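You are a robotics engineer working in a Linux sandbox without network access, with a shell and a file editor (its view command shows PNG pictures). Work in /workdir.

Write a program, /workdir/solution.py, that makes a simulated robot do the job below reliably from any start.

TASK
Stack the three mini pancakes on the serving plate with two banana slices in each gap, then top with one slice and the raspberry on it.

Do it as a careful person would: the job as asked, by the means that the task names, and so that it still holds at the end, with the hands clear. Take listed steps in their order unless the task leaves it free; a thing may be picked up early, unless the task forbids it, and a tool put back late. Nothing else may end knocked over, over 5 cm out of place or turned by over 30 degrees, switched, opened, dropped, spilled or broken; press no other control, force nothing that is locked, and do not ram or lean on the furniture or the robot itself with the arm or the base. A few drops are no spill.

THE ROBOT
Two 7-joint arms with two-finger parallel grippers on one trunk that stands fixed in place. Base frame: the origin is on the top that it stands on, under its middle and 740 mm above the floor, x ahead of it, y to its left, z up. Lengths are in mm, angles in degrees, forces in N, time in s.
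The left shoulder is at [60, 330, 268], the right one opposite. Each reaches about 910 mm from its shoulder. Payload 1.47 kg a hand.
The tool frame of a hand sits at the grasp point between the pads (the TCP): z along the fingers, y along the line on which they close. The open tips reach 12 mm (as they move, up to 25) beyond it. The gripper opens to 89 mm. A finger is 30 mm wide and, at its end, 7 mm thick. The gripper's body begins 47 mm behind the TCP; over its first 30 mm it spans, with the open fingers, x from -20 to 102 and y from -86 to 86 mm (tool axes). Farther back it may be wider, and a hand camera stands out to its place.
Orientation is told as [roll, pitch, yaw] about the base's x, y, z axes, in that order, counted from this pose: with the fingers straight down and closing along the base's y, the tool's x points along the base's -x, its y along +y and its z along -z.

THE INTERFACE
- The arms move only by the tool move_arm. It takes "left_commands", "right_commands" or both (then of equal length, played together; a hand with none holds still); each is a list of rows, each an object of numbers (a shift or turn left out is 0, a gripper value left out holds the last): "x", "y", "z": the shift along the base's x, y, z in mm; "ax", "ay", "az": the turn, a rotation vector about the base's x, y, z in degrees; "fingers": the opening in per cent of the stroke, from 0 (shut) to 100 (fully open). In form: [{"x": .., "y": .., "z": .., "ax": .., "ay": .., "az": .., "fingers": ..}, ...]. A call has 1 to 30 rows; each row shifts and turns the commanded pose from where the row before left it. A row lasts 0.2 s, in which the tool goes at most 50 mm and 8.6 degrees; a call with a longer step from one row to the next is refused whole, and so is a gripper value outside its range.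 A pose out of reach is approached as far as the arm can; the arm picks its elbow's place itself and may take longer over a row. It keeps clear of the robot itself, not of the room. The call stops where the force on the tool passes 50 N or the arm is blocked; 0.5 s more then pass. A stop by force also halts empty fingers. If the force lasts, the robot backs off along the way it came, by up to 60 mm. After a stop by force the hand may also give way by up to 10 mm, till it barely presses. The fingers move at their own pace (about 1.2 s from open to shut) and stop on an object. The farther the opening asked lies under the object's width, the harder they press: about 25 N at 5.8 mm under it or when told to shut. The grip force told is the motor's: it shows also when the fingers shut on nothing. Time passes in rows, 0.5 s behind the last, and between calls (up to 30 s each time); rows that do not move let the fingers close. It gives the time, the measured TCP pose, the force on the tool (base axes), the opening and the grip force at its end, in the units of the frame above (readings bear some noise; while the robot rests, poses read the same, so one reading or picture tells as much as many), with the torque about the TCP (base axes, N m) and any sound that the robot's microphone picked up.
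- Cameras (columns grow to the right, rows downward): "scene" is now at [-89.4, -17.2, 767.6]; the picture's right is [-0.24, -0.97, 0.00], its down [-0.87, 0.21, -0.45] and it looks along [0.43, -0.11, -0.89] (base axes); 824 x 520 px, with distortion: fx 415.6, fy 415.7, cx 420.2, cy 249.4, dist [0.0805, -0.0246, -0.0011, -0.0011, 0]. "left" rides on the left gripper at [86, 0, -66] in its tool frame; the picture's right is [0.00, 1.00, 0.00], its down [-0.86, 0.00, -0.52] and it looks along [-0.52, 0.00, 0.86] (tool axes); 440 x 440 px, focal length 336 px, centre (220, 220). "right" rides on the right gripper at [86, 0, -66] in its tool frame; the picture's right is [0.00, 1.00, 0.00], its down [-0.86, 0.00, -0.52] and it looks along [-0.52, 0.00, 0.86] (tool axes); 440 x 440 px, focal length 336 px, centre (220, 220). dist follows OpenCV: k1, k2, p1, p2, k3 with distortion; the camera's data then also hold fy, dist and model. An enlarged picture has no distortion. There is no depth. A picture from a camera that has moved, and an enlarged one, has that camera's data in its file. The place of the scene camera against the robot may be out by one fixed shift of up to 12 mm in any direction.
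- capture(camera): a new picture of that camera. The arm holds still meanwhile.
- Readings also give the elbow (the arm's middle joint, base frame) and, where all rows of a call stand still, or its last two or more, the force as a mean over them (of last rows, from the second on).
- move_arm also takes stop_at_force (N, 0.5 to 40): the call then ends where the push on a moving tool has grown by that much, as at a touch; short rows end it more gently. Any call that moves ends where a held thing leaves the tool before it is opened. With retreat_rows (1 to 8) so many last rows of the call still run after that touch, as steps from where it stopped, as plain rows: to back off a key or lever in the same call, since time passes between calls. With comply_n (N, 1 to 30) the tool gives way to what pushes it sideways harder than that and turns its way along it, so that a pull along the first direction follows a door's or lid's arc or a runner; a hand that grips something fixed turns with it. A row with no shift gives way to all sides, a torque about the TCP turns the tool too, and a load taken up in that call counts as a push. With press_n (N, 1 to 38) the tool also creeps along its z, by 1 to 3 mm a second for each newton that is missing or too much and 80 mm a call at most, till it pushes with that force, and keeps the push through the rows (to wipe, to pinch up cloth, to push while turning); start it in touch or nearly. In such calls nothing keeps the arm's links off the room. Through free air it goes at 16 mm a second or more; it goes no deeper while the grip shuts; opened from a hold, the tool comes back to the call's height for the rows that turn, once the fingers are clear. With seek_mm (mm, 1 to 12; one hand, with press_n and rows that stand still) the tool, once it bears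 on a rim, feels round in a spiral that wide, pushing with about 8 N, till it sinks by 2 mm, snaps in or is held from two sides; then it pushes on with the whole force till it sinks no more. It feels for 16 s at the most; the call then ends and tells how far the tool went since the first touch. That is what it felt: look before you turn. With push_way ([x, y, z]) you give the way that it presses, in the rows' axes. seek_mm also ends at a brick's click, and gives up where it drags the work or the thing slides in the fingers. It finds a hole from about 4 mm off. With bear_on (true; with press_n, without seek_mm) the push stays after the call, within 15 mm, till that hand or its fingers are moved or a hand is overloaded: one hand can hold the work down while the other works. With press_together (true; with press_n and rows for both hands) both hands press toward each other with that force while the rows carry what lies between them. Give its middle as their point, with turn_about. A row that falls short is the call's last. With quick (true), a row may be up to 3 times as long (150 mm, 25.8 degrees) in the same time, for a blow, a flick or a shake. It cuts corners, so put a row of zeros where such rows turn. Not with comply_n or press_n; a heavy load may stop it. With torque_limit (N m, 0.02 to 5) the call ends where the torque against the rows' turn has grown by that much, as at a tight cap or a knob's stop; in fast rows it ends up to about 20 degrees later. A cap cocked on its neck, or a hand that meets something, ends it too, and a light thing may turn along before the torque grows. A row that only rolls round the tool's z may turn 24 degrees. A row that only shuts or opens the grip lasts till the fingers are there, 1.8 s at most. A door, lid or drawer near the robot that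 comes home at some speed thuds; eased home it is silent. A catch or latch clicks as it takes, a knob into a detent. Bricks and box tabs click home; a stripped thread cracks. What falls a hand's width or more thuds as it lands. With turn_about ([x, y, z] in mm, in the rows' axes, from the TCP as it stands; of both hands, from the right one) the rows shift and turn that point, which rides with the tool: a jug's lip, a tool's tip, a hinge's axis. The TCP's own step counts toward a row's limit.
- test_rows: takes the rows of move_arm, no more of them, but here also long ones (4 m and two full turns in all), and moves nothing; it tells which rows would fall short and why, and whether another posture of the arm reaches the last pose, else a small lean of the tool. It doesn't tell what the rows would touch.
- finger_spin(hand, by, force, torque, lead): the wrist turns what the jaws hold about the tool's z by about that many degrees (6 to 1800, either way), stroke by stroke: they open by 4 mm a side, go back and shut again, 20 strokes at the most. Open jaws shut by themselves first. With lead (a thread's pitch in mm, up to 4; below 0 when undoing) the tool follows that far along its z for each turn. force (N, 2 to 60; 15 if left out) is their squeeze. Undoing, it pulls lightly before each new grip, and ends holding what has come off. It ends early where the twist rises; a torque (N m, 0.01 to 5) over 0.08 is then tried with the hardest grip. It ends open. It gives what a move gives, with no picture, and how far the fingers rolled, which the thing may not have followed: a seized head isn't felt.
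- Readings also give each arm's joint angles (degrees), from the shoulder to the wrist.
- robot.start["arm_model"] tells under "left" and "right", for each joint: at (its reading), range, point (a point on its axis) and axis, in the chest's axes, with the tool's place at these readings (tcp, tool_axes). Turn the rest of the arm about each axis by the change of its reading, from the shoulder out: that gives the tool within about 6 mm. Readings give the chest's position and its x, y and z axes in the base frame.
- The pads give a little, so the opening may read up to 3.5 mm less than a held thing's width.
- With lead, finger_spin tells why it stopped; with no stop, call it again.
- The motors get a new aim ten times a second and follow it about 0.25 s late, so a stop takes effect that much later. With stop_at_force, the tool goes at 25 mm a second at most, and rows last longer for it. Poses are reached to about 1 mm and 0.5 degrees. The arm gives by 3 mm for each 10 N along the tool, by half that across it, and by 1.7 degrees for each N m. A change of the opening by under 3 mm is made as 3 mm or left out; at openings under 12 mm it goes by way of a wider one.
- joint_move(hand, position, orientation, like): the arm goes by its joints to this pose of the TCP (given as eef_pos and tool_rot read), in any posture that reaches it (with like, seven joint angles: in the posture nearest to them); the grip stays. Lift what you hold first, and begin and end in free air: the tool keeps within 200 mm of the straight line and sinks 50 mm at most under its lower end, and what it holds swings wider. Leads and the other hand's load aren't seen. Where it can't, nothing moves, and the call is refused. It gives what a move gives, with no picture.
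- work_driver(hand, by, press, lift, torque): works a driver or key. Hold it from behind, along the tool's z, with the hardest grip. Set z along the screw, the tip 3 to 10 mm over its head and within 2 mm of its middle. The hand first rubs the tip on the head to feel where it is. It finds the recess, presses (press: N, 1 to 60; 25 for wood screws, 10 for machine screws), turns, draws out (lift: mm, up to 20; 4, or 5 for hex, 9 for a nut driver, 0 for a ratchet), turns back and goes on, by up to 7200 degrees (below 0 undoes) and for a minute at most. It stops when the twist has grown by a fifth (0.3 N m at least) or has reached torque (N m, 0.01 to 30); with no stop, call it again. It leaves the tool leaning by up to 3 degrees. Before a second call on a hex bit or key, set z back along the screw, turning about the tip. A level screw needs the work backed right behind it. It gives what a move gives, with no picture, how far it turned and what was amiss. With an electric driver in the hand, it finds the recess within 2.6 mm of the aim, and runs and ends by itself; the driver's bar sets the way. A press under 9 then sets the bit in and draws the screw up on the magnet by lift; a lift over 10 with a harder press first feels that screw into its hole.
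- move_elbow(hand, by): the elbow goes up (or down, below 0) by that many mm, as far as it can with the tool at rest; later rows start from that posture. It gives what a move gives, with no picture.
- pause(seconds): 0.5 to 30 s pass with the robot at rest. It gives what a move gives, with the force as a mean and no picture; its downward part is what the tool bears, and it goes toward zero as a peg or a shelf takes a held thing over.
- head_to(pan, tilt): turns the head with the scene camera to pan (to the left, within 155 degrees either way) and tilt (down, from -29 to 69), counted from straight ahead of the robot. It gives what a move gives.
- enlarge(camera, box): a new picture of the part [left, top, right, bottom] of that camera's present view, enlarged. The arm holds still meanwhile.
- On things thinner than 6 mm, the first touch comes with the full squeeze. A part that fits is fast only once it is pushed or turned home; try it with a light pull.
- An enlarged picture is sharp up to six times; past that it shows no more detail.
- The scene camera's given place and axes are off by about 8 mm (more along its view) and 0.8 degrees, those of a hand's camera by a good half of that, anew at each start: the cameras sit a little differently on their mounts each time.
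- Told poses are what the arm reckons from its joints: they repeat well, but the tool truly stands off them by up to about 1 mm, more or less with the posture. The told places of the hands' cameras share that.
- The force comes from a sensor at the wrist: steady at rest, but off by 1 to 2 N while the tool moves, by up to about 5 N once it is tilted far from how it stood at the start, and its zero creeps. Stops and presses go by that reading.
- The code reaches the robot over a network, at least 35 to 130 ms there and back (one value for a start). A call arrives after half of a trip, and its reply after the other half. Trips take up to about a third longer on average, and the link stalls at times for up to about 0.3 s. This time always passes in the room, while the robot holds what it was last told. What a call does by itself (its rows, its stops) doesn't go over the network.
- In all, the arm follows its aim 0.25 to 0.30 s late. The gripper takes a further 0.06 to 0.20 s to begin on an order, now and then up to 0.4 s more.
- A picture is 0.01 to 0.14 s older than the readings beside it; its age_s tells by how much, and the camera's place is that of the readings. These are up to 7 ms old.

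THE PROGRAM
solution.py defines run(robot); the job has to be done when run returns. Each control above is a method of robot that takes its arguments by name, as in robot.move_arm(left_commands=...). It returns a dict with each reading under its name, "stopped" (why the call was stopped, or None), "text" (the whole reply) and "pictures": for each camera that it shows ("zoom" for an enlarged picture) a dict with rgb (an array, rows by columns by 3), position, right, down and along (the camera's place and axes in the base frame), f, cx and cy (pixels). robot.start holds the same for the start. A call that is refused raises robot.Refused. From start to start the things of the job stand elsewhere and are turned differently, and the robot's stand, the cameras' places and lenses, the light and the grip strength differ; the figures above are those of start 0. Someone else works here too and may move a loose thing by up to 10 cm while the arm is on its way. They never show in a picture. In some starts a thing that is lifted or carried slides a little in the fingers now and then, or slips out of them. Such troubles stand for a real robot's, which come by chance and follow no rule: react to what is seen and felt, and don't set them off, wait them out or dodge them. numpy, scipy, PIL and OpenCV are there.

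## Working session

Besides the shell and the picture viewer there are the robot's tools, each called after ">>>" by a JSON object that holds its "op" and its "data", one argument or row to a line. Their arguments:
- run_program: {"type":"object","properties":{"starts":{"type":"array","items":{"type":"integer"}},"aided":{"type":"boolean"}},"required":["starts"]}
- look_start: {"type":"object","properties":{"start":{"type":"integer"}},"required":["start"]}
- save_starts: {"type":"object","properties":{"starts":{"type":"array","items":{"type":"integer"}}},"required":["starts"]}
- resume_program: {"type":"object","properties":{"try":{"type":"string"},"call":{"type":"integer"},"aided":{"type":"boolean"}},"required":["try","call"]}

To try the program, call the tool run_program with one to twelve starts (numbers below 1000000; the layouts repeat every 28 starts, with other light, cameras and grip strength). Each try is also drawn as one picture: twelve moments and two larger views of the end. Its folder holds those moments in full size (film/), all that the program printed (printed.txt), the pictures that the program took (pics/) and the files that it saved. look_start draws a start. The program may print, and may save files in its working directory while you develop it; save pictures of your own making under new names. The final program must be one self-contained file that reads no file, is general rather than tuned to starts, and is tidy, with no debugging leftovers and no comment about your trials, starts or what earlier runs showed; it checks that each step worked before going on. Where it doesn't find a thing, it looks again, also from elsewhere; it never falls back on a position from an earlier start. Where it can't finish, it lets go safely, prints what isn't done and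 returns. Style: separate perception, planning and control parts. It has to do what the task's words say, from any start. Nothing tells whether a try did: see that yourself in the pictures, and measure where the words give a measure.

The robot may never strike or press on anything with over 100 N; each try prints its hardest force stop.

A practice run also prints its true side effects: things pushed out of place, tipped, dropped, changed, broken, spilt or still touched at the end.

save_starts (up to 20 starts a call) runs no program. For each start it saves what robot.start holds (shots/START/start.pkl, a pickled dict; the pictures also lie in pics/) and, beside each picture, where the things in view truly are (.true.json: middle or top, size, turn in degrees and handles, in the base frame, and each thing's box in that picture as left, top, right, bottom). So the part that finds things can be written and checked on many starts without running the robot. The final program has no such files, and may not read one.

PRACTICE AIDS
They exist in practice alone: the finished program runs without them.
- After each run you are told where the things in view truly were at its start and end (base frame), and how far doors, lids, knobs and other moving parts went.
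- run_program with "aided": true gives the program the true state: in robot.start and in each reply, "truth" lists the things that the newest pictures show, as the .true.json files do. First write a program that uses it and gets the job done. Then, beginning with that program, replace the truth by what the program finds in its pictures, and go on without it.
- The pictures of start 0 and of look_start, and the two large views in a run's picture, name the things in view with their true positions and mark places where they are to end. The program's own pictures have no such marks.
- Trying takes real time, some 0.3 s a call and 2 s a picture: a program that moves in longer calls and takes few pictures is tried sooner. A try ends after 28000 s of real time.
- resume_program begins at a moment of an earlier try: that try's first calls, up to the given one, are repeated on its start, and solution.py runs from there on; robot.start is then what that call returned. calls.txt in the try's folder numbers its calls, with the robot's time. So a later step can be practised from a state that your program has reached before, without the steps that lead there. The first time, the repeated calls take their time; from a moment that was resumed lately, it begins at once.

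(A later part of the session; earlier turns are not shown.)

```bash
cd /workdir && cat dev/p1_see.py
```

```text
# ======================================================================================
# Perception
# ======================================================================================

EDGE_STEP = 0.3             # the least drop in likeness that counts as a thing's edge
EDGE_COUNT = 48             # places round an outline where its edge is looked for
SURE = 0.62                 # the support from which a match counts as seen
DOUBTFUL = 0.3              # and from which it is worth a closer look
SEARCH_MARGIN = 140.0       # things are looked for this far round the board
SPOKES = np.array([heading(angle)[:2] for angle in np.arange(0, 360, 3.75)])


@dataclass
class Mount:
    """How a camera sits on its hand, in the tool frame, and how it shows white."""
    position: np.ndarray
    axes: np.ndarray
    white: np.ndarray = field(default_factory=lambda: np.zeros(3))

    def adjusted(self, change):
        return replace(self, position=self.position + change[:3],
                       axes=Rotation.from_rotvec(np.radians(change[3:6])).as_matrix() @ self.axes)


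class View:
    """A hand camera's picture, with the pose and the opening of the hand that took it."""

    def __init__(self, picture, place, axes, opening, mount):
        self.rgb = cv2.GaussianBlur(np.asarray(picture["rgb"], np.float32), (0, 0), 0.8)
        self.focal, self.middle = picture["f"], np.array([picture["cx"], picture["cy"]]) - 0.5
        self.place, self.axes, self.opening, self.mount = place, axes, opening, mount
        self.clear = np.ones(self.rgb.shape[:2], np.uint8)
        fingers = np.vstack([finger_points(opening), link_points(opening)])
        for side in (-1, 1):
            corners = self.project(fingers[fingers[:, 1] * side > 0] @ axes.T + place)
            cv2.fillConvexPoly(self.clear, cv2.convexHull(corners.astype(np.int32)), 0)
        self.clear = cv2.erode(self.clear, np.ones((13, 13), np.uint8)).astype(np.float32)

    @property
    def eye(self):
        return self.place + self.axes @ self.mount.position

    def project(self, points, mount=None):
        mount = mount or self.mount
        seen = ((points - self.place) @ self.axes - mount.position) @ mount.axes
        return self.middle + self.focal * seen[..., :2] / np.maximum(seen[..., 2:], 1.0)

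    def on_level(self, pixels, height):
        """Where the sight lines of the pixels meet that height."""
        flat = (np.asarray(pixels, float) - self.middle) / self.focal
        rays = np.concatenate([flat, np.ones_like(flat[..., :1])], -1) @ (self.axes @ self.mount.axes).T
        return self.eye + rays * (height - self.eye[2]) / np.minimum(rays[..., 2:], -1e-3)

    def sees(self, points):
        return sample(self.clear, self.project(points)) > 0.5

    def colours(self):
        """Redness, yellowness and brightness of each pixel, as logarithms."""
        logs = np.log(self.rgb + 8.0) - self.mount.white.astype(np.float32)
        return logs[..., 0] - logs[..., 1], logs[..., 1] - logs[..., 2], logs.mean(-1)

    def likeness(self, kind):
        """A picture in which things of that kind stand out by about 1 from all else."""
        red, yellow, light = self.colours()
        orange = red - 0.23 * yellow
        if kind is PLATE:
            return np.exp(light) / 110.0 - 2.0 * np.maximum(yellow, 0.0)
        if kind is SLICE:
            return light + 4.0 * np.minimum(yellow, 0.25) - 5.0 * np.clip(orange, 0.0, 0.3)
        lit = np.clip((light - 3.4) / 0.4, 0.0, 1.0)
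        if kind is PANCAKE:
            return lit * np.clip((np.minimum(orange, yellow) - 0.09) / 0.12, 0.0, 1.0)
        return np.clip((red - yellow - 0.1) / 0.4, 0.0, 1.0)

    def coloured(self, kind):
        """The pixels whose colour a thing of that kind can have."""
        if kind is SLICE:
            red, yellow, _ = self.colours()
            return (yellow > 0.05) & (red - 0.23 * yellow < 0.085)
        return self.likeness(kind) > 0.4


def sample(image, pixels):
    """The image's values at a list or a grid of pixels; NaN outside."""
    grid = np.asarray(pixels, np.float32)
    if not grid.size:
        return np.zeros(grid.shape[:-1])
    values = cv2.remap(image, grid.reshape((1,) * (3 - grid.ndim) + grid.shape), None, cv2.INTER_LINEAR,
                       borderMode=cv2.BORDER_CONSTANT, borderValue=np.nan)
    return values.reshape(grid.shape[:-1])


def level_grid(low, high, step, height):
    x, y = np.meshgrid(np.arange(low[0], high[0], step), np.arange(low[1], high[1], step), indexing="ij")
    return np.stack([x, y, np.full_like(x, height)], -1)


def from_above(view, image, grid):
    """The image laid out on a level grid; NaN where the view doesn't show it."""
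    return np.where(view.sees(grid), sample(image, view.project(grid)), np.nan)


def shape(thing, eye):
    """Points whose outline is that of the part of the thing that has its kind's colour."""
    kind = thing.kind
    normal = thing.normal if thing.normal @ (eye - thing.centre) > 0 else -thing.normal
    if kind is BERRY:
        normal = unit(eye - thing.centre)
    across = unit(np.cross(normal, [0.6, 0.8, 0.0] if abs(normal[2]) > 0.5 else UP))
    rim = SPOKES @ np.array([across, np.cross(normal, across)])
    return np.vstack([thing.centre + rim * radius + normal * height for radius, height in RIMS[kind]])


def trace(view, image, points, reach):
    """Looks for the edge along the points' outline. Gives the edge's pixels and outward
    directions, and the number of places at which it should have shown."""
    hull = cv2.convexHull(view.project(points).astype(np.float32))[:, 0]
    hull = np.vstack([hull, hull[:1]])
    run = np.append(0.0, np.cumsum(np.linalg.norm(np.diff(hull, axis=0), axis=1)))
    marks = np.linspace(0.0, run[-1], EDGE_COUNT, endpoint=False)
    outline = np.column_stack([np.interp(marks, run, hull[:, k]) for k in (0, 1)])
    along = unit(np.roll(outline, -1, 0) - np.roll(outline, 1, 0) + 1e-9)
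    outward = np.column_stack([along[:, 1], -along[:, 0]])
    offsets = np.arange(-int(reach) - 4, int(reach) + 5)
    lines = outline[:, None] + outward[:, None] * offsets[:, None]
    profiles = sample(image, lines)
    profiles[~(sample(view.clear, lines) > 0.5)] = np.nan
    drops = ndimage.correlate1d(profiles, np.array([2, 3, 2, 0, -2, -3, -2]) / 7.0, axis=1)[:, 3:-3]
    offsets = offsets[3:-3]
    shown = np.isfinite(drops[:, len(offsets) // 2])
    drops = np.nan_to_num(drops)
    best = 1 + np.argmax((drops * (1.0 - 0.4 * (offsets / reach) ** 2))[:, 1:-1], axis=1)
    before, peak, after = (drops[np.arange(EDGE_COUNT), best + k] for k in (-1, 0, 1))
    found = shown & (peak > EDGE_STEP) & (peak >= np.maximum(before, after))
    offset = offsets[best] + (after - before) / np.maximum(2 * (2 * peak - before - after), 1e-6)
    return (outline + outward * offset[:, None])[found], outward[found], int(shown.sum())


def misfit(pixels, edges):
    """How far the outline of the pixels stands outside each point of the edge."""
    points, outward, _ = edges
    return (pixels @ outward.T).max(0) - (points * outward).sum(1)


def has_colour(view, thing):
    """Whether the view shows the kind's colour inside the thing's outline."""
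    inside = (shape(thing, view.eye) - thing.centre) * 0.6 + thing.centre
    shares = sample(view.coloured(thing.kind).astype(np.float32), view.project(inside[view.sees(inside)]))
    return shares.size > 20 and shares.mean() > 0.5


@dataclass
class Match:
    """A thing as fitted to views: the share of its outline that showed where it should."""
    thing: Thing
    support: float


def fit(views, make, spread, reach):
    """Fits the thing `make(change)` to the views. `spread` tells how large each part of the
    change may well be, and `reach` how many mm from the first outline the edge may lie."""
    change = np.zeros(len(spread))
    kind = make(change).kind
    images = [view.likeness(kind) for view in views]
    for width in (reach, max(reach / 2, 3.0), 3.0):
        thing = make(change)
        scales = [view.focal / np.linalg.norm(thing.centre - view.eye) for view in views]
        edges = [trace(view, image, shape(thing, view.eye), max(width * scale, 5.0))
                 for view, image, scale in zip(views, images, scales)]

        def errors(trial):
            moved = make(trial)
            return np.concatenate([misfit(view.project(shape(moved, view.eye)), edge) / scale
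                                   for view, edge, scale in zip(views, edges, scales)] + [trial / spread])

        change = least_squares(errors, change, loss="cauchy", f_scale=width / 3, x_scale=spread,
                               max_nfev=12, ftol=1e-4).x
    thing = make(change)
    near = np.abs(errors(change)[:-len(spread)]) < max(1.6, 3.0 / max(scales))
    shown = max(sum(edge[2] for edge in edges), EDGE_COUNT / 3)
    return Match(thing, float(near.sum() / shown) if any(has_colour(view, thing) for view in views) else 0.0)


def fit_level(views, thing, reach):
    """Fits a thing's place, its height and lean being known."""
    return fit(views, lambda change: replace(thing, centre=thing.centre + np.append(change, 0.0)),
               np.full(2, 30.0), reach)


def fit_free(views, thing, reach):
    """Fits a thing's place, height and lean."""
    across = unit(np.cross(thing.normal, [0.6, 0.8, 0.1]))
    ways = np.array([across, np.cross(thing.normal, across)])

    def make(change):
        normal = UP if thing.kind is BERRY else unit(thing.normal + change[3:] @ ways)
        return Thing(thing.kind, thing.centre + change[:3], normal * np.copysign(1.0, normal[2]))

    return fit(views, make, np.array([30.0, 30.0, 30.0, 1.0, 1.0]), reach)


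def find_plate(views):
    """The plate as the place that is most evenly brighter within its radius than outside."""
    step = 4.0
    grid = level_grid(*WORK_AREA, step, BOARD_TOP + PLATE.height)
    sums, counts = np.zeros(grid.shape[:2]), np.zeros(grid.shape[:2])
    for view in views:
        image = from_above(view, view.likeness(PLATE), grid)
        for spoke in SPOKES[::4]:
            inner, outer = (ndimage.shift(image, -np.round(spoke * (PLATE.radius + band) / step), order=0, cval=np.nan)
                            for band in (-11.0, 11.0))
            sums += np.nan_to_num(np.clip(inner - outer, -0.5, 0.5))
            counts += np.isfinite(inner - outer)
    scores = sums / (counts + 8.0)
    best = np.unravel_index(np.argmax(scores), scores.shape)
    if scores[best] < 0.25:
        return None
    return fit_level(views, lying(PLATE, grid[best], BOARD_TOP), 14.0).thing


def calibrate(views, plate):
    """Finds how the views' camera truly sits, from pictures of the empty plate.
    Gives that mount and the plate's match."""
    mount, change = views[0].mount, np.zeros(8)
    spread = np.array([6.0, 6.0, 6.0, 0.4, 0.4, 0.4, 30.0, 30.0])
    images = [view.likeness(PLATE) for view in views]

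    def rim(trial):
        return shape(replace(plate, centre=plate.centre + np.append(trial[6:], 0.0)), views[0].eye)

    for reach in (40.0, 14.0, 4.0):
        for view in views:
            view.mount = mount.adjusted(change)
        edges = [trace(view, image, rim(change), reach) for view, image in zip(views, images)]

        def errors(trial):
            points, tried = rim(trial), mount.adjusted(trial)
            return np.concatenate([misfit(view.project(points, tried), edge) for view, edge in zip(views, edges)]
                                  + [2.0 * trial / spread])

        change = least_squares(errors, change, loss="soft_l1", f_scale=1.5, x_scale=spread).x
    support = (np.abs(errors(change)[:-8]) < 2.0).sum() / max(sum(edge[2] for edge in edges), 1)
    plate = replace(plate, centre=plate.centre + np.append(change[6:], 0.0))
    dish = plate.centre + np.pad(SPOKES, ((0, 0), (0, 1))) * PLATE.radius * 0.6
    tones = np.array([np.concatenate([sample(view.rgb[..., k].copy(), view.project(dish)) for view in views])
                      for k in range(3)]).T
    white = np.log(np.nanmedian(tones[tones.max(1) <= max(np.nanpercentile(tones.max(1), 40), 235)], 0) + 8.0)
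    return replace(mount.adjusted(change), white=white - white.mean()), Match(plate, float(support))


def find_board(views):
    """The board as the outline that best parts grey from the warm wood round it."""
    grid = level_grid(*WORK_AREA, 2.0, BOARD_TOP)
    warmths = [from_above(view, np.clip(sum(view.colours()[:2]), -0.05, 0.25), grid) for view in views]
    warmth = np.fmax.reduce(warmths)
    sides = [(np.array(out), np.linspace(-0.85, 0.85, 30)[:, None] * BOARD_HALF * np.abs(out[::-1]) + BOARD_HALF * out)
             for out in ((1, 0), (-1, 0), (0, 1), (0, -1))]
    inner_to_outer = [(np.repeat([out], len(line), 0), line) for out, line in sides]
    outward, outline = (np.vstack(part) for part in zip(*inner_to_outer))
    best, span = np.array([*np.mean(WORK_AREA, 0), 0.0]), np.array([140.0, 320.0, 12.0])
    for step in (10.0, 3.0, 1.0):
        centres = level_grid(best[:2] - span[:2], best[:2] + span[:2] + step / 2, step, 0.0)[..., :2].reshape(-1, 1, 2)
        options = []
        for turn in best[2] + np.arange(-span[2], span[2] + step / 16, step / 8):
            axes = np.array([heading(turn)[:2], heading(turn + 90)[:2]])
            outer, inner = (sample(warmth, ((centres + (outline + outward * band) @ axes - WORK_AREA[0]) / 2.0)[..., ::-1])
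                            for band in (step + 0.5, -step - 0.5))
            scores = np.nan_to_num(outer - inner).mean(1)
            options.append((scores.max(), *centres[np.argmax(scores), 0], turn))
        score, *best = max(options)
        best, span = np.array(best), np.array([2 * step, 2 * step, step / 4])
        if step == 10.0 and score < 0.1:
            return None
    return Board(best[:2], best[2])


def spot(view, kind, height, low, high):
    """The places between two corners, at that height, where a patch of the kind's colour
    and about its size shows."""
    grid = level_grid(np.subtract(low, 2 * kind.width), np.add(high, 2 * kind.width), 1.0, height)
    image = from_above(view, view.likeness(kind), grid)
    shown = np.isfinite(image)
    if not shown.any():
        return []
    image = np.where(shown, image, np.nanmin(image)).astype(np.float32)
    side = int(1.6 * kind.width) | 1
    patches = cv2.morphologyEx(image, cv2.MORPH_TOPHAT, np.ones((side, side), np.uint8)) > 0.4
    patches &= from_above(view, view.coloured(kind).astype(np.float32), grid) > 0.5
    patches = ndimage.binary_fill_holes(patches)
    depth = cv2.distanceTransform(patches.astype(np.uint8), cv2.DIST_L2, 5)
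    places = []
    while depth.max() > 0.3 * kind.radius and len(places) < 30:
        middle = grid[np.unravel_index(np.argmax(depth), depth.shape)]
        part = (np.linalg.norm(grid - middle, axis=-1) < 1.4 * kind.radius) & (depth > 0)
        if part.sum() > 0.3 * np.pi * kind.radius ** 2:
            places.append(grid[part].mean(0))
        depth[part] = 0.0
    return [place for place in places if np.all(place[:2] > low) and np.all(place[:2] < high)]


def fit_held(view, held):
    """Fits a thing that should be between the fingers, where it may have slid and turned."""
    def make(change):
        turn = Rotation.from_rotvec([0.0, change[2], 0.0]).as_matrix()
        return Thing(held.kind, view.place + view.axes @ (held.centre + np.append(change[:2], 0.0)),
                     view.axes @ turn @ held.normal)

    return fit([view], make, np.array([6.0, 0.5, 0.1]), 8.0)


def sits_as_taken(view, held):
    """Whether the held thing has neither slid nor turned by much."""
    match = fit_held(view, held)
    seen = Thing(held.kind, view.axes.T @ (match.thing.centre - view.place), view.axes.T @ match.thing.normal)
    return (match.support >= 0.55 and np.linalg.norm(seen.centre - held.centre) < (5.5 if held.kind is BERRY else 4.0)
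            and (held.kind is BERRY or seen.normal @ held.normal > np.cos(np.radians(12.0))))


def fit_any(views, thing):
    """Fits a thing that may lie flat, lean or stand, trying each as a start."""
    leans = [] if thing.kind is BERRY else [(35, 90), (70, 60)]
    normals = [thing.normal] + [heading(azimuth) * np.sin(np.radians(lean)) + UP * np.cos(np.radians(lean))
                                for lean, step in leans for azimuth in range(0, 360, step)]
    return max((fit_free(views, replace(thing, normal=normal), 12.0) for normal in normals),
               key=lambda match: match.support)


def fit_roughly(views, thing):
    """Fits a thing's place. If it may lean, it gets nearly the support that it has when free to."""
    match = fit_level(views, thing, 6.0)
    if 0.0 < match.support < 0.8:
        match.support = max(match.support, 0.8 * fit_free(views, match.thing, 8.0).support)
    return match


def resting(view, scene, kind, pixel):
    """A thing of that kind as it would lie on whatever shows at that pixel."""
    for under in scene.stacked[::-1]:
        place = view.on_level(pixel, under.top + kind.height / 2)
        if apart(place, under.centre) < under.kind.radius:
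            return lying(kind, place, under.top)
    support = float(scene.ground(view.on_level(pixel, BOARD_TOP + kind.height / 2)))
    return lying(kind, view.on_level(pixel, support + kind.height / 2), support)


def find_things(view, scene):
    """Matches for all that looks like food in the view, but for the stack and the recipe card."""
    corners = view.on_level(2 * view.middle * list(product((0, 1), (0, 1))), BOARD_TOP)[:, :2]
    low = np.maximum(corners.min(0), scene.board.centre - BOARD_HALF - SEARCH_MARGIN)
    high = np.minimum(corners.max(0), scene.board.centre + BOARD_HALF + SEARCH_MARGIN)
    matches = []
    for kind in (PANCAKE, SLICE, BERRY) if np.all(low < high) else ():
        for pixel in map(view.project, spot(view, kind, BOARD_TOP + kind.height / 2, low, high)):
            thing = resting(view, scene, kind, pixel)
            stacked = any(apart(view.on_level(pixel, other.centre[2]), other.centre) < kind.radius
                          for other in scene.stacked if other.kind is kind)
            if not stacked and scene.board.local(thing.centre)[0] < BOARD_HALF[0] + CARD_GAP:
                matches.append(fit_roughly([view], thing))
    return matches


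def take_in(scene, views):
    """Brings the list of loose things up to date with what the views show from above."""
    known, scene.loose = scene.loose, []
    for thing in known:
        showing = [view for view in views if view.sees(shape(thing, view.eye)).all()]
        match = fit_level(showing, thing, 5.0) if showing else Match(thing, 1.0)
        if match.support >= SURE:
            scene.loose.append(match.thing)

    def rank(match):
        before = any(other.kind is match.thing.kind and apart(other.centre, match.thing.centre) < 10.0
                     for other in known)
        return match.support + 0.3 * (before - scene.trouble(match.thing))

    for match in sorted((match for view in views for match in find_things(view, scene)), key=rank, reverse=True):
        kind = match.thing.kind
        alike = [thing for thing in scene.loose if thing.kind is kind]
        if (match.support >= (DOUBTFUL if len(alike) < scene.missing(kind) else 0.8)
                and all(apart(thing.centre, match.thing.centre) > 1.3 * kind.radius for thing in alike)):
            scene.loose.append(match.thing)


def lies_plainly(view, scene, thing):
    """Whether a view from above leaves no doubt that the thing lies flat on the board."""
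    return (scene.board.outside(thing.centre) < -thing.kind.radius and not scene.touching(thing)
            and apart(thing.centre, scene.plate.centre) > PLATE.radius + thing.kind.radius
            and abs(thing.bottom - BOARD_TOP) < 0.5 and thing.lean == 0
            and fit_level([view], thing, 3.0).support >= 0.8)


def locate(views, scene, thing):
    """Fits a thing whose height and lean are unknown; the first view shows it from above."""
    kind, pixel = thing.kind, views[0].project(thing.centre)
    supports = [0.0, BOARD_TOP]
    if scene.on_plate(thing):
        supports = [scene.level(layer) for layer in range(len(RECIPE))]
    supports += [other.top for other in scene.touching(thing)]
    guesses = [lying(kind, views[0].on_level(pixel, support + kind.height / 2), support) for support in supports]
    level = max((fit_level(views, guess, 8.0) for guess in guesses), key=lambda match: match.support)
    match = fit_any(views, level.thing)
    if match.thing.lean > 10.0:
        return match
    bottom = match.thing.centre[2] - kind.height / 2
    support = min(supports, key=lambda height: abs(height - bottom))
    return fit_level(views, lying(kind, match.thing.centre, support if abs(support - bottom) < 4.0 else bottom), 3.0)


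def still_there(view, thing):
    """Whether a close view shows the thing where it is believed to be."""
    match = fit_level([view], thing, 8.0)
    return match.support >= 0.45 and apart(match.thing.centre, thing.centre) < 4.5


def follow_plate(scene, views):
    """Finds the plate anew, and with it what it bears. Gives how far it has moved, or None."""
    match = fit_level(views, scene.plate, 12.0)
    if match.support < SURE:
        plate = find_plate(views)
        match = fit_level(views, plate, 4.0) if plate else match
    if match.support < SURE:
        return None
    shift = match.thing.centre - scene.plate.centre
    if np.linalg.norm(shift) > 3.0:
        for thing in [scene.plate] + scene.stacked:
            thing.centre = thing.centre + shift
    return float(np.linalg.norm(shift))


def review_stack(scene, views, expected):
    """Adds the expected thing to the stack if the views show it in its place, and takes off
    the list, from the top down, what they don't show in its place."""
    match = fit_level(views, expected, 12.0) if expected else None
    if match and match.support >= SURE:
        if apart(match.thing.centre, expected.centre) > STACK_TOLERANCE:
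            scene.loose.append(match.thing)
            return
        scene.stack(match.thing)
    while scene.layers:
        layer = scene.layers.pop()
        matches = [fit_level(views, thing, 8.0) for thing in layer]
        kept = [match.thing for match, thing in zip(matches, layer)
                if match.support >= SURE and apart(match.thing.centre, thing.centre) <= STACK_TOLERANCE]
        if kept:
            scene.layers.append(kept)
            return
```

```bash
cd /workdir && cat dev/p2_plan.py
```

```text
# ======================================================================================
# Planning
# ======================================================================================

TIP_GAP = 1.5               # the finger tips stay this far above the underside of what they take
SET_GAP = 0.6               # a thing is let go this far above its support
HOVER = 32.0                # height of the last look above a grasp or a place
LIFT = 40.0                 # a thing is lifted this far before it is looked at
TRAVEL_HEIGHT = 165.0       # an empty hand clears the finished stack at this height
CARRY_GAP = 20.0            # a held thing passes this far above all else
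PAIR_SPACING = 30.0         # between the middles of the two slices of a gap
WRIST_LENGTH = 247.0


@dataclass
class Transfer:
    """How one arm takes a thing and where it sets it down."""
    arm: object
    pick: Pose
    place: Pose
    cost: float = 0.0


def approach_opening(kind):
    return 2 * kind.radius + 14.0


def grasp_pose(thing, azimuth, tilt):
    """The pose in which the pads hold the thing across its middle, with their lowest corner
    just above its underside."""
    axes = Pose(thing.centre, azimuth, tilt).axes
    across = unit(np.cross(thing.normal, axes[:, 1]))
    across = across if across @ axes[:, 0] - across @ axes[:, 2] * np.sign(-axes[:, 0] @ thing.normal) > 0 else -across
    slant = np.degrees(np.arctan2(-axes[:, 0] @ thing.normal, -axes[:, 2] @ thing.normal))
    side, share = (1.0 if slant >= 0 else -1.0), 1 - abs(slant) / 45
    corner = (thing.centre + thing.normal * (TIP_GAP - thing.kind.height / 2)
              + across * side * max(FINGER_HALF * share * abs(share), -7.0))
    tip = corner - axes[:, 0] * side * FINGER_HALF
    return Pose(tip - axes[:, 2] * tip_reach(thing.kind.width), azimuth, tilt)


def in_hand(thing, pose):
    """The thing as seen from the tool frame."""
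    return Thing(thing.kind, pose.axes.T @ (thing.centre - pose.place), pose.axes.T @ thing.normal)


def carried(held, pose):
    """Where a held thing is when the tool has that pose."""
    return Thing(held.kind, pose.place + pose.axes @ held.centre, pose.axes @ held.normal)


def setting_pose(held, target, azimuth, tilt):
    """The pose that brings a held thing just above the target's support, the fingers clear."""
    pose = Pose(np.zeros(3), azimuth, tilt)
    thing = carried(held, pose)
    tips = (finger_points(held.kind.width) @ pose.axes.T)[:, 2].min()
    height = target.bottom + SET_GAP - min(thing.bottom, tips - 1.0)
    return pose.shifted(np.append(target.centre[:2] - thing.centre[:2], height))


def crowding(scene, pose, thing, opening, level):
    """The cost of how near the hand comes to other things; infinite where it would touch."""
    fingers = np.vstack([finger_points(opening), finger_points(thing.kind.width)]) @ pose.axes.T + pose.place
    hand = hand_points(opening) @ pose.axes.T + pose.place
    near = scene.clearance(fingers, [thing], level)
    wide = scene.clearance(hand, [thing])
    if near < 1.0 or wide < 5.0 or fingers[:, 2].min() < 1.0:
        return np.inf
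    return 12.0 / min(near, 12.0) - 1.0 + 50.0 / min(wide, 25.0) - 2.0


def strain(base, pose):
    """The cost of how awkward a pose is for the arm that stands at `base`."""
    twist = abs(wrap(pose.azimuth - bearing(pose.place[:2] - base)))
    wrist = apart(pose.place - pose.axes[:, 2] * WRIST_LENGTH, base)
    if twist > 140 or not 150 < wrist < 715:
        return np.inf
    return (twist / 90) ** 2 + (max(230 - wrist, 0) / 20) ** 2 + (max(wrist - 560, 0) / 70) ** 2


def pick_options(scene, base, thing):
    """The ways to take the thing, as (cost, pose), cheapest first."""
    if thing.lean > 0:
        downhill = bearing(thing.normal)
        ways = [(azimuth, tilt) for azimuth in (downhill, downhill + 180) for tilt in range(-30, 31, 10)]
    else:
        outward = bearing(thing.centre[:2] - base)
        ways = product(outward + np.arange(-135, 136, 15), (0, 10, 20))
    options = []
    for azimuth, tilt in ways:
        pose = grasp_pose(thing, azimuth, tilt)
        slant = np.degrees(np.arccos(np.clip(-pose.axes[:, 2] @ thing.normal, -1, 1)))
        cost = strain(base, pose) + slant / 10
        if np.isfinite(cost):
            level = BOARD_TOP if thing.lean > 0 else thing.bottom
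            cost += crowding(scene, pose, thing, approach_opening(thing.kind), level)
        if np.isfinite(cost):
            options.append((cost, pose))
    return sorted(options, key=lambda option: option[0])


def place_options(scene, base, held, target):
    """The ways to set a held thing down at the target, as (cost, pose), cheapest first."""
    level_tilt = np.degrees(np.arctan2(-held.normal[0], -held.normal[2]))
    tilt = float(np.clip(level_tilt, -45, 22))
    rest = abs(level_tilt - tilt)
    if rest > 45:
        return []
    options = []
    for azimuth in bearing(target.centre[:2] - base) + np.arange(-135, 136, 15):
        pose = setting_pose(held, target, azimuth, tilt)
        cost = strain(base, pose) + rest / 10
        if np.isfinite(cost):
            cost += crowding(scene, pose, target, 2 * held.kind.radius + 8, target.bottom)
        if np.isfinite(cost):
            options.append((cost, pose))
    return sorted(options, key=lambda option: option[0])


def transfers(scene, arms, thing, target):
    """The ways for any of the arms to bring the thing to the target, cheapest first."""
    found = []
    for arm in arms:
        placings = {}
        for cost, pick in pick_options(scene, arm.base, thing)[:12]:
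            held = in_hand(thing, pick)
            key = round(held.normal[0], 2)
            if key not in placings:
                placings[key] = place_options(scene, arm.base, held, target)[:2]
            found += [Transfer(arm, pick, place, cost + more) for more, place in placings[key]]
    return sorted(found, key=lambda transfer: transfer.cost)


def best_arm(scene, arms, thing, target):
    """The arm that is likely to move the thing: that of the best way to the target, else the nearest."""
    options = transfers(scene, arms, thing, target) if thing.kind is target.kind else []
    return options[0].arm if options else min(arms, key=lambda arm: apart(arm.base, thing.centre))


def free_spot(scene, thing, bases):
    """A clear place on the board near the thing, in easy reach of the arm next to it."""
    base = min(bases, key=lambda b: apart(b, thing.centre))
    others = [other for other in scene.loose + [scene.plate] if other is not thing]

    def cost(place):
        room = min(apart(place, other.centre) - other.kind.radius for other in others) - thing.kind.radius
        return (apart(place, thing.centre) + 8 * max(45 - room, 0)
                + 3 * max(260 - apart(place, base), 0) + 3 * max(apart(place, base) - 480, 0))

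    board = scene.board
    places = [board.centre + heading(board.turn)[:2] * a + heading(board.turn + 90)[:2] * b
              for a in np.linspace(-1, 1, 9) * (BOARD_HALF[0] - 55)
              for b in np.linspace(-1, 1, 39) * (BOARD_HALF[1] - 55)]
    return lying(thing.kind, min(places, key=cost), BOARD_TOP)


def pair_direction(scene):
    """The line for a gap's two slices that lets the arm nearest to the slices set them side by side."""
    slices = [thing.centre for thing in scene.loose if thing.kind is SLICE] or [scene.plate.centre]
    base = min(scene.posts, key=lambda post: apart(post, np.mean(slices, 0)))
    return bearing(scene.plate.centre[:2] - base)


def next_target(scene, pair_line):
    """Where the next thing of the recipe belongs, or None when the stack is complete."""
    layers, index = scene.layers, scene.next_layer
    if index == len(RECIPE):
        return None
    kind, count = RECIPE[index]
    place = np.mean([thing.centre for thing in layers[index - 1]], 0) if index else scene.plate.centre
    if kind is PANCAKE and index:
        place = (place + layers[index - 2][0].centre) / 2
    if index < len(layers):
        first = layers[-1][0].centre
        place = first + heading(bearing(place - first)) * PAIR_SPACING
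    elif count == 2:
        place = place + heading(pair_line) * PAIR_SPACING / 2
    return lying(kind, place, scene.level(index))


def next_thing(scene, kind):
    """The loose thing to move next: first what is in the way, then one of that kind."""
    in_the_way = [thing for thing in scene.loose if scene.in_the_way(thing) and scene.trouble(thing) < 3]
    return min(in_the_way or [thing for thing in scene.loose if thing.kind is kind], default=None,
               key=lambda thing: (scene.trouble(thing), apart(thing.centre, scene.plate.centre)))


def aimed_pose(point, azimuth, tilt, distance):
    """The pose from which the hand's camera has a clear sight of the point, from that far."""
    axes = Pose(point, azimuth, tilt).axes
    return Pose(point - axes @ (CAMERA_PLACE + CLEAR_RAY * distance), azimuth, tilt)


def view_options(scene, base, point, twist, tilt, distance):
    """Poses like the wished one for a look at the point, the best first. The scene may be unknown."""
    options = []
    for turn, lean in product((0, -45, 45, -90, 90), (0, -10, 10, 20, 30)):
        pose = aimed_pose(point, bearing(point[:2] - base) + twist + turn, tilt + lean, distance)
        cost = strain(base, pose) + abs(turn) / 30 + abs(lean) / 8
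        hand = np.vstack([finger_points(STROKE), hand_points(STROKE)]) @ pose.axes.T + pose.place
        if np.isfinite(cost) and (scene is None or scene.clearance(hand) > 15.0):
            options.append((cost, pose))
    return [pose for _, pose in sorted(options, key=lambda option: option[0])]


def viewing_pose(pose, held, height=0.0):
    """A pose above a placing pose, at least at that height, from which the camera sees past the held thing."""
    return pose.shifted(UP * (HOVER + 10) - heading(pose.azimuth) * (held.kind.radius + 22)).raised(height)


def over_the_top(start, goal):
    """The poses by which an empty hand gets from start to goal above all things."""
    return [start.raised(TRAVEL_HEIGHT), goal.raised(TRAVEL_HEIGHT), goal]


def skimming(scene, poses, held):
    """The same way, but at heights at which the held thing just clears all things."""
    places = np.array([pose.place for pose in poses])
    hang = max(max(pose.place[2] - carried(held, pose).bottom for pose in poses), tip_reach(held.kind.width))
    tops = [np.full(len(poses), BOARD_TOP + BERRY.height)]
    for thing in [scene.plate] + scene.loose + scene.stacked:
        off = np.linalg.norm(places[:, :2] - thing.centre[:2], axis=1) - thing.kind.radius
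        tops.append(thing.top - np.maximum(off - 55.0, 0.0))
    ramps = [end[2] - np.linalg.norm(places[:, :2] - end[:2], axis=1) for end in places[[0, -1]]]
    heights = np.max([np.max(tops, 0) + CARRY_GAP + hang] + ramps, 0)
    return [pose.shifted(UP * (height - pose.place[2])) for pose, height in zip(poses, heights)]


def route(base, start, goal, twist, step):
    """Poses from start to goal: straight, but bent round the arm's foot, rising early and
    sinking late. `twist` is the hand's turn against the arm at the start."""
    length = apart(start.place, goal.place)
    goal_twist = wrap(goal.azimuth - bearing(goal.place[:2] - base))
    keep_off = [min(apart(pose.place, base), 260.0) for pose in (start, goal)]
    rise = goal.place[2] - start.place[2]
    ramp = max(1 - 100 / max(length, 1.0), 0.4) if length > 20 else 1.0

    def pose_at(share):
        offset = start.place[:2] + share * (goal.place[:2] - start.place[:2]) - base
        if length > 20:
            offset = unit(offset) * max(np.linalg.norm(offset), np.interp(share, [0, 1], keep_off))
        height = np.interp(share, [0, ramp] if rise > 0 else [1 - ramp, 1], [0, rise])
        return Pose(np.append(base + offset, start.place[2] + height),
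                    bearing(offset) + twist + share * (goal_twist - twist),
                    start.tilt + share * (goal.tilt - start.tilt))

    shares = np.linspace(0, 1, 61)
    poses = [pose_at(share) for share in shares]
    effort = np.cumsum([0] + [max(np.linalg.norm(b.place - a.place) / step,
                                  np.hypot(wrap(b.azimuth - a.azimuth), b.tilt - a.tilt) / 7.5)
                              for a, b in zip(poses, poses[1:])])
    marks = np.linspace(0, effort[-1], max(int(np.ceil(effort[-1])), 1) + 1)[1:-1]
    return [pose_at(share) for share in np.interp(marks, effort, shares)] + [goal]
```

```bash
cd /workdir && cat dev/p3_ctrl.py
```

```text
# ======================================================================================
# Control
# ======================================================================================

HOLDING_FORCE = {PANCAKE: 0.3, SLICE: 0.18, BERRY: 0.18}
GRIP_STEP = 0.4             # the jaws bite hard once they are asked to go a millimetre too far
FELT_FORCE = 0.15           # a mean grip force above this is more than noise
HARD_FORCE = 3.0            # a grip force above this is let off at once
TOUCH_FORCE = 2.5
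REST_POSTURE = [-50.0, -20.0, 0.0, 135.0, 0.0, 65.0, 0.0]
TOOL_AT_ZERO = np.diag([-1.0, 1.0, -1.0])


class Setback(Exception):
    """A step didn't work out; the job looks again and goes on."""


class Arm:
    """One arm with its gripper and its camera."""

    def __init__(self, robot, side):
        self.robot, self.side, self.reading = robot, side, robot.start
        model, picture = robot.start["arm_model"][side], robot.start["pictures"][side]
        self.base = np.array(model["point"][0][:2], float)
        self.roll_sign = np.sign(model["axis"][-1][2])
        self.outward = np.sign(self.base[1])
        self.rest = Pose(np.append(self.base, 260.0) + heading(50 * self.outward) * 310, 50 * self.outward)
        self.mount = Mount(self.axes.T @ (picture["position"] - self.pose.place),
                           self.axes.T @ np.column_stack([picture[name] for name in ("right", "down", "along")]))
        self.held = None

    def call(self, control, **arguments):
        try:
            return getattr(self.robot, control)(**arguments)
        except self.robot.Refused as refusal:
            raise Setback(f"{control} was refused ({refusal})") from refusal

    def read(self, name):
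        return self.reading[f"{self.side}_{name}"]

    @property
    def axes(self):
        return Rotation.from_euler("xyz", self.read("tool_rot"), degrees=True).as_matrix() @ TOOL_AT_ZERO

    @property
    def pose(self):
        axes = self.axes
        return Pose(np.array(self.read("eef_pos"), float), bearing(axes[:, 1]) + 90,
                    np.degrees(np.arctan2(-axes[2, 0], -axes[2, 2])))

    @property
    def twist(self):
        """The hand's turn against the arm, on the side to which the last joint is wound."""
        wound = self.roll_sign * self.read("joint angles")[-1]
        return wound + wrap(self.pose.azimuth - bearing(self.pose.place[:2] - self.base) - wound)

    @property
    def swivel(self):
        """How far the upper arm is turned out of its plain posture."""
        return abs(self.read("joint angles")[2])

    def rows(self, poses):
        rows, place, axes = [], self.pose.place, self.axes
        for pose in poses:
            turn = np.degrees(Rotation.from_matrix(pose.axes @ axes.T).as_rotvec())
            rows.append(dict(zip(("x", "y", "z", "ax", "ay", "az"), map(float, (*(pose.place - place), *turn)))))
            place, axes = pose.place, pose.axes
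        return rows

    def send(self, rows, **options):
        """Plays the rows; gives the reason why they were stopped, or None."""
        for first in range(0, len(rows), 30):
            self.reading = self.call("move_arm", **{f"{self.side}_commands": rows[first:first + 30]}, **options)
            if self.reading["stopped"]:
                return self.reading["stopped"]
        return None

    def legs(self, goals, step):
        """The poses that lead to each of the goals from the one before."""
        start, twist = self.pose, self.twist
        for goal in goals:
            yield route(self.base, start, goal, twist, step)
            start, twist = goal, wrap(goal.azimuth - bearing(goal.place[:2] - self.base))

    def path(self, goals, step):
        return [pose for leg in self.legs(goals, step) for pose in leg]

    def reaches(self, goals):
        """Whether the arm could go through these poses from where it is."""
        per_leg = min(5, 30 // len(goals))
        poses = [pose for leg in self.legs(goals, 50.0) for pose in leg[::-int(np.ceil(len(leg) / per_leg))][::-1]]
        return "fall short" not in self.call("test_rows", **{f"{self.side}_commands": self.rows(poses)})["text"]

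    def move(self, *goals, step=45.0, opening=None):
        """Goes through the poses in free air; the fingers take the opening once the first is reached."""
        legs = list(self.legs(goals, step))
        rows = self.rows([pose for leg in legs for pose in leg])
        if opening is not None:
            rows[len(legs[0]) - 1].update(finger_row(opening))
        stopped = self.send(rows)
        miss = np.linalg.norm(self.pose.place - goals[-1].place)
        if stopped or miss > 6.0:
            raise Setback(f"the {self.side} arm didn't arrive ({stopped or f'{miss:.0f} mm short'})")

    def settle(self, goal):
        """Goes to a pose nearby, and corrects what is left."""
        for _ in range(3):
            self.move(goal, step=15.0)
            if np.linalg.norm(self.pose.place - goal.place) < 0.6:
                break

    def lower(self, goal):
        """Goes slowly to the pose, as far as it can without pressing; gives the way left."""
        unloaded = np.array(self.read("force"))
        for _ in range(4):
            self.send(self.rows(self.path([goal], 2.0)), stop_at_force=TOUCH_FORCE)
            left = float(np.linalg.norm(self.pose.place - goal.place))
            if left < 2.0 or np.linalg.norm(self.read("force") - unloaded) > TOUCH_FORCE / 2:
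                break
        return left

    def raise_elbow(self):
        if self.swivel > 60.0:
            self.reading = self.call("move_elbow", hand=self.side, by=300.0)

    def withdraw(self):
        """Draws the hand back and up from the far side of the table, and parks it."""
        self.move(self.pose.shifted([min(330.0 - self.pose.place[0], 0.0), 0.0, 0.0]).raised(300.0))
        self.park()

    def park(self):
        """Goes to the rest pose beside the board, and takes a plain posture there."""
        if np.linalg.norm(self.pose.place - self.rest.place) > 10.0:
            self.move(*over_the_top(self.pose, self.rest), opening=STROKE)
        if self.swivel > 30.0:
            self.reading = self.call("joint_move", hand=self.side, position=list(self.read("eef_pos")),
                                     orientation=list(self.read("tool_rot")), like=REST_POSTURE)

    def open(self, opening):
        self.held = None
        for _ in range(3):
            if not self.send([finger_row(opening), {}, {}]):
                break

    def grip_force(self, count):
        """The mean of so many readings of the grip force."""
        forces = []
        for _ in range(count):
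            self.send([{}])
            forces.append(self.read("finger_force"))
        return float(np.mean(forces))

    def feel(self, opening):
        """Closes to that opening; gives the mean grip force, or None if the fingers didn't stay there."""
        forces = []
        for row in (finger_row(opening), {}, {}):
            stopped = self.send([row])
            forces.append(self.read("finger_force"))
            if stopped or forces[-1] > HARD_FORCE or abs(self.read("opening") - opening) > 1.5:
                return None
        force = float(np.mean(forces))
        return self.grip_force(4) if FELT_FORCE <= force < 2 * FELT_FORCE else force

    def grip(self, kind):
        """Closes a little farther each time, till the thing is just felt; tells whether it was."""
        opening = kind.width + 0.7
        for _ in range(13):
            force = self.feel(opening)
            if force is not None and force >= HOLDING_FORCE[kind]:
                return True
            if force is not None:
                opening -= GRIP_STEP
            elif self.read("finger_force") > HARD_FORCE:
                opening += GRIP_STEP
            self.send([finger_row(opening + 4.5)])
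        return False

    def look(self):
        picture = self.call("capture", camera=self.side)["pictures"][self.side]
        return View(picture, self.pose.place, self.axes, self.read("opening"), self.mount)


def finger_row(opening):
    return {"fingers": 100.0 * float(np.clip(opening / STROKE, 0.0, 1.0))}
```

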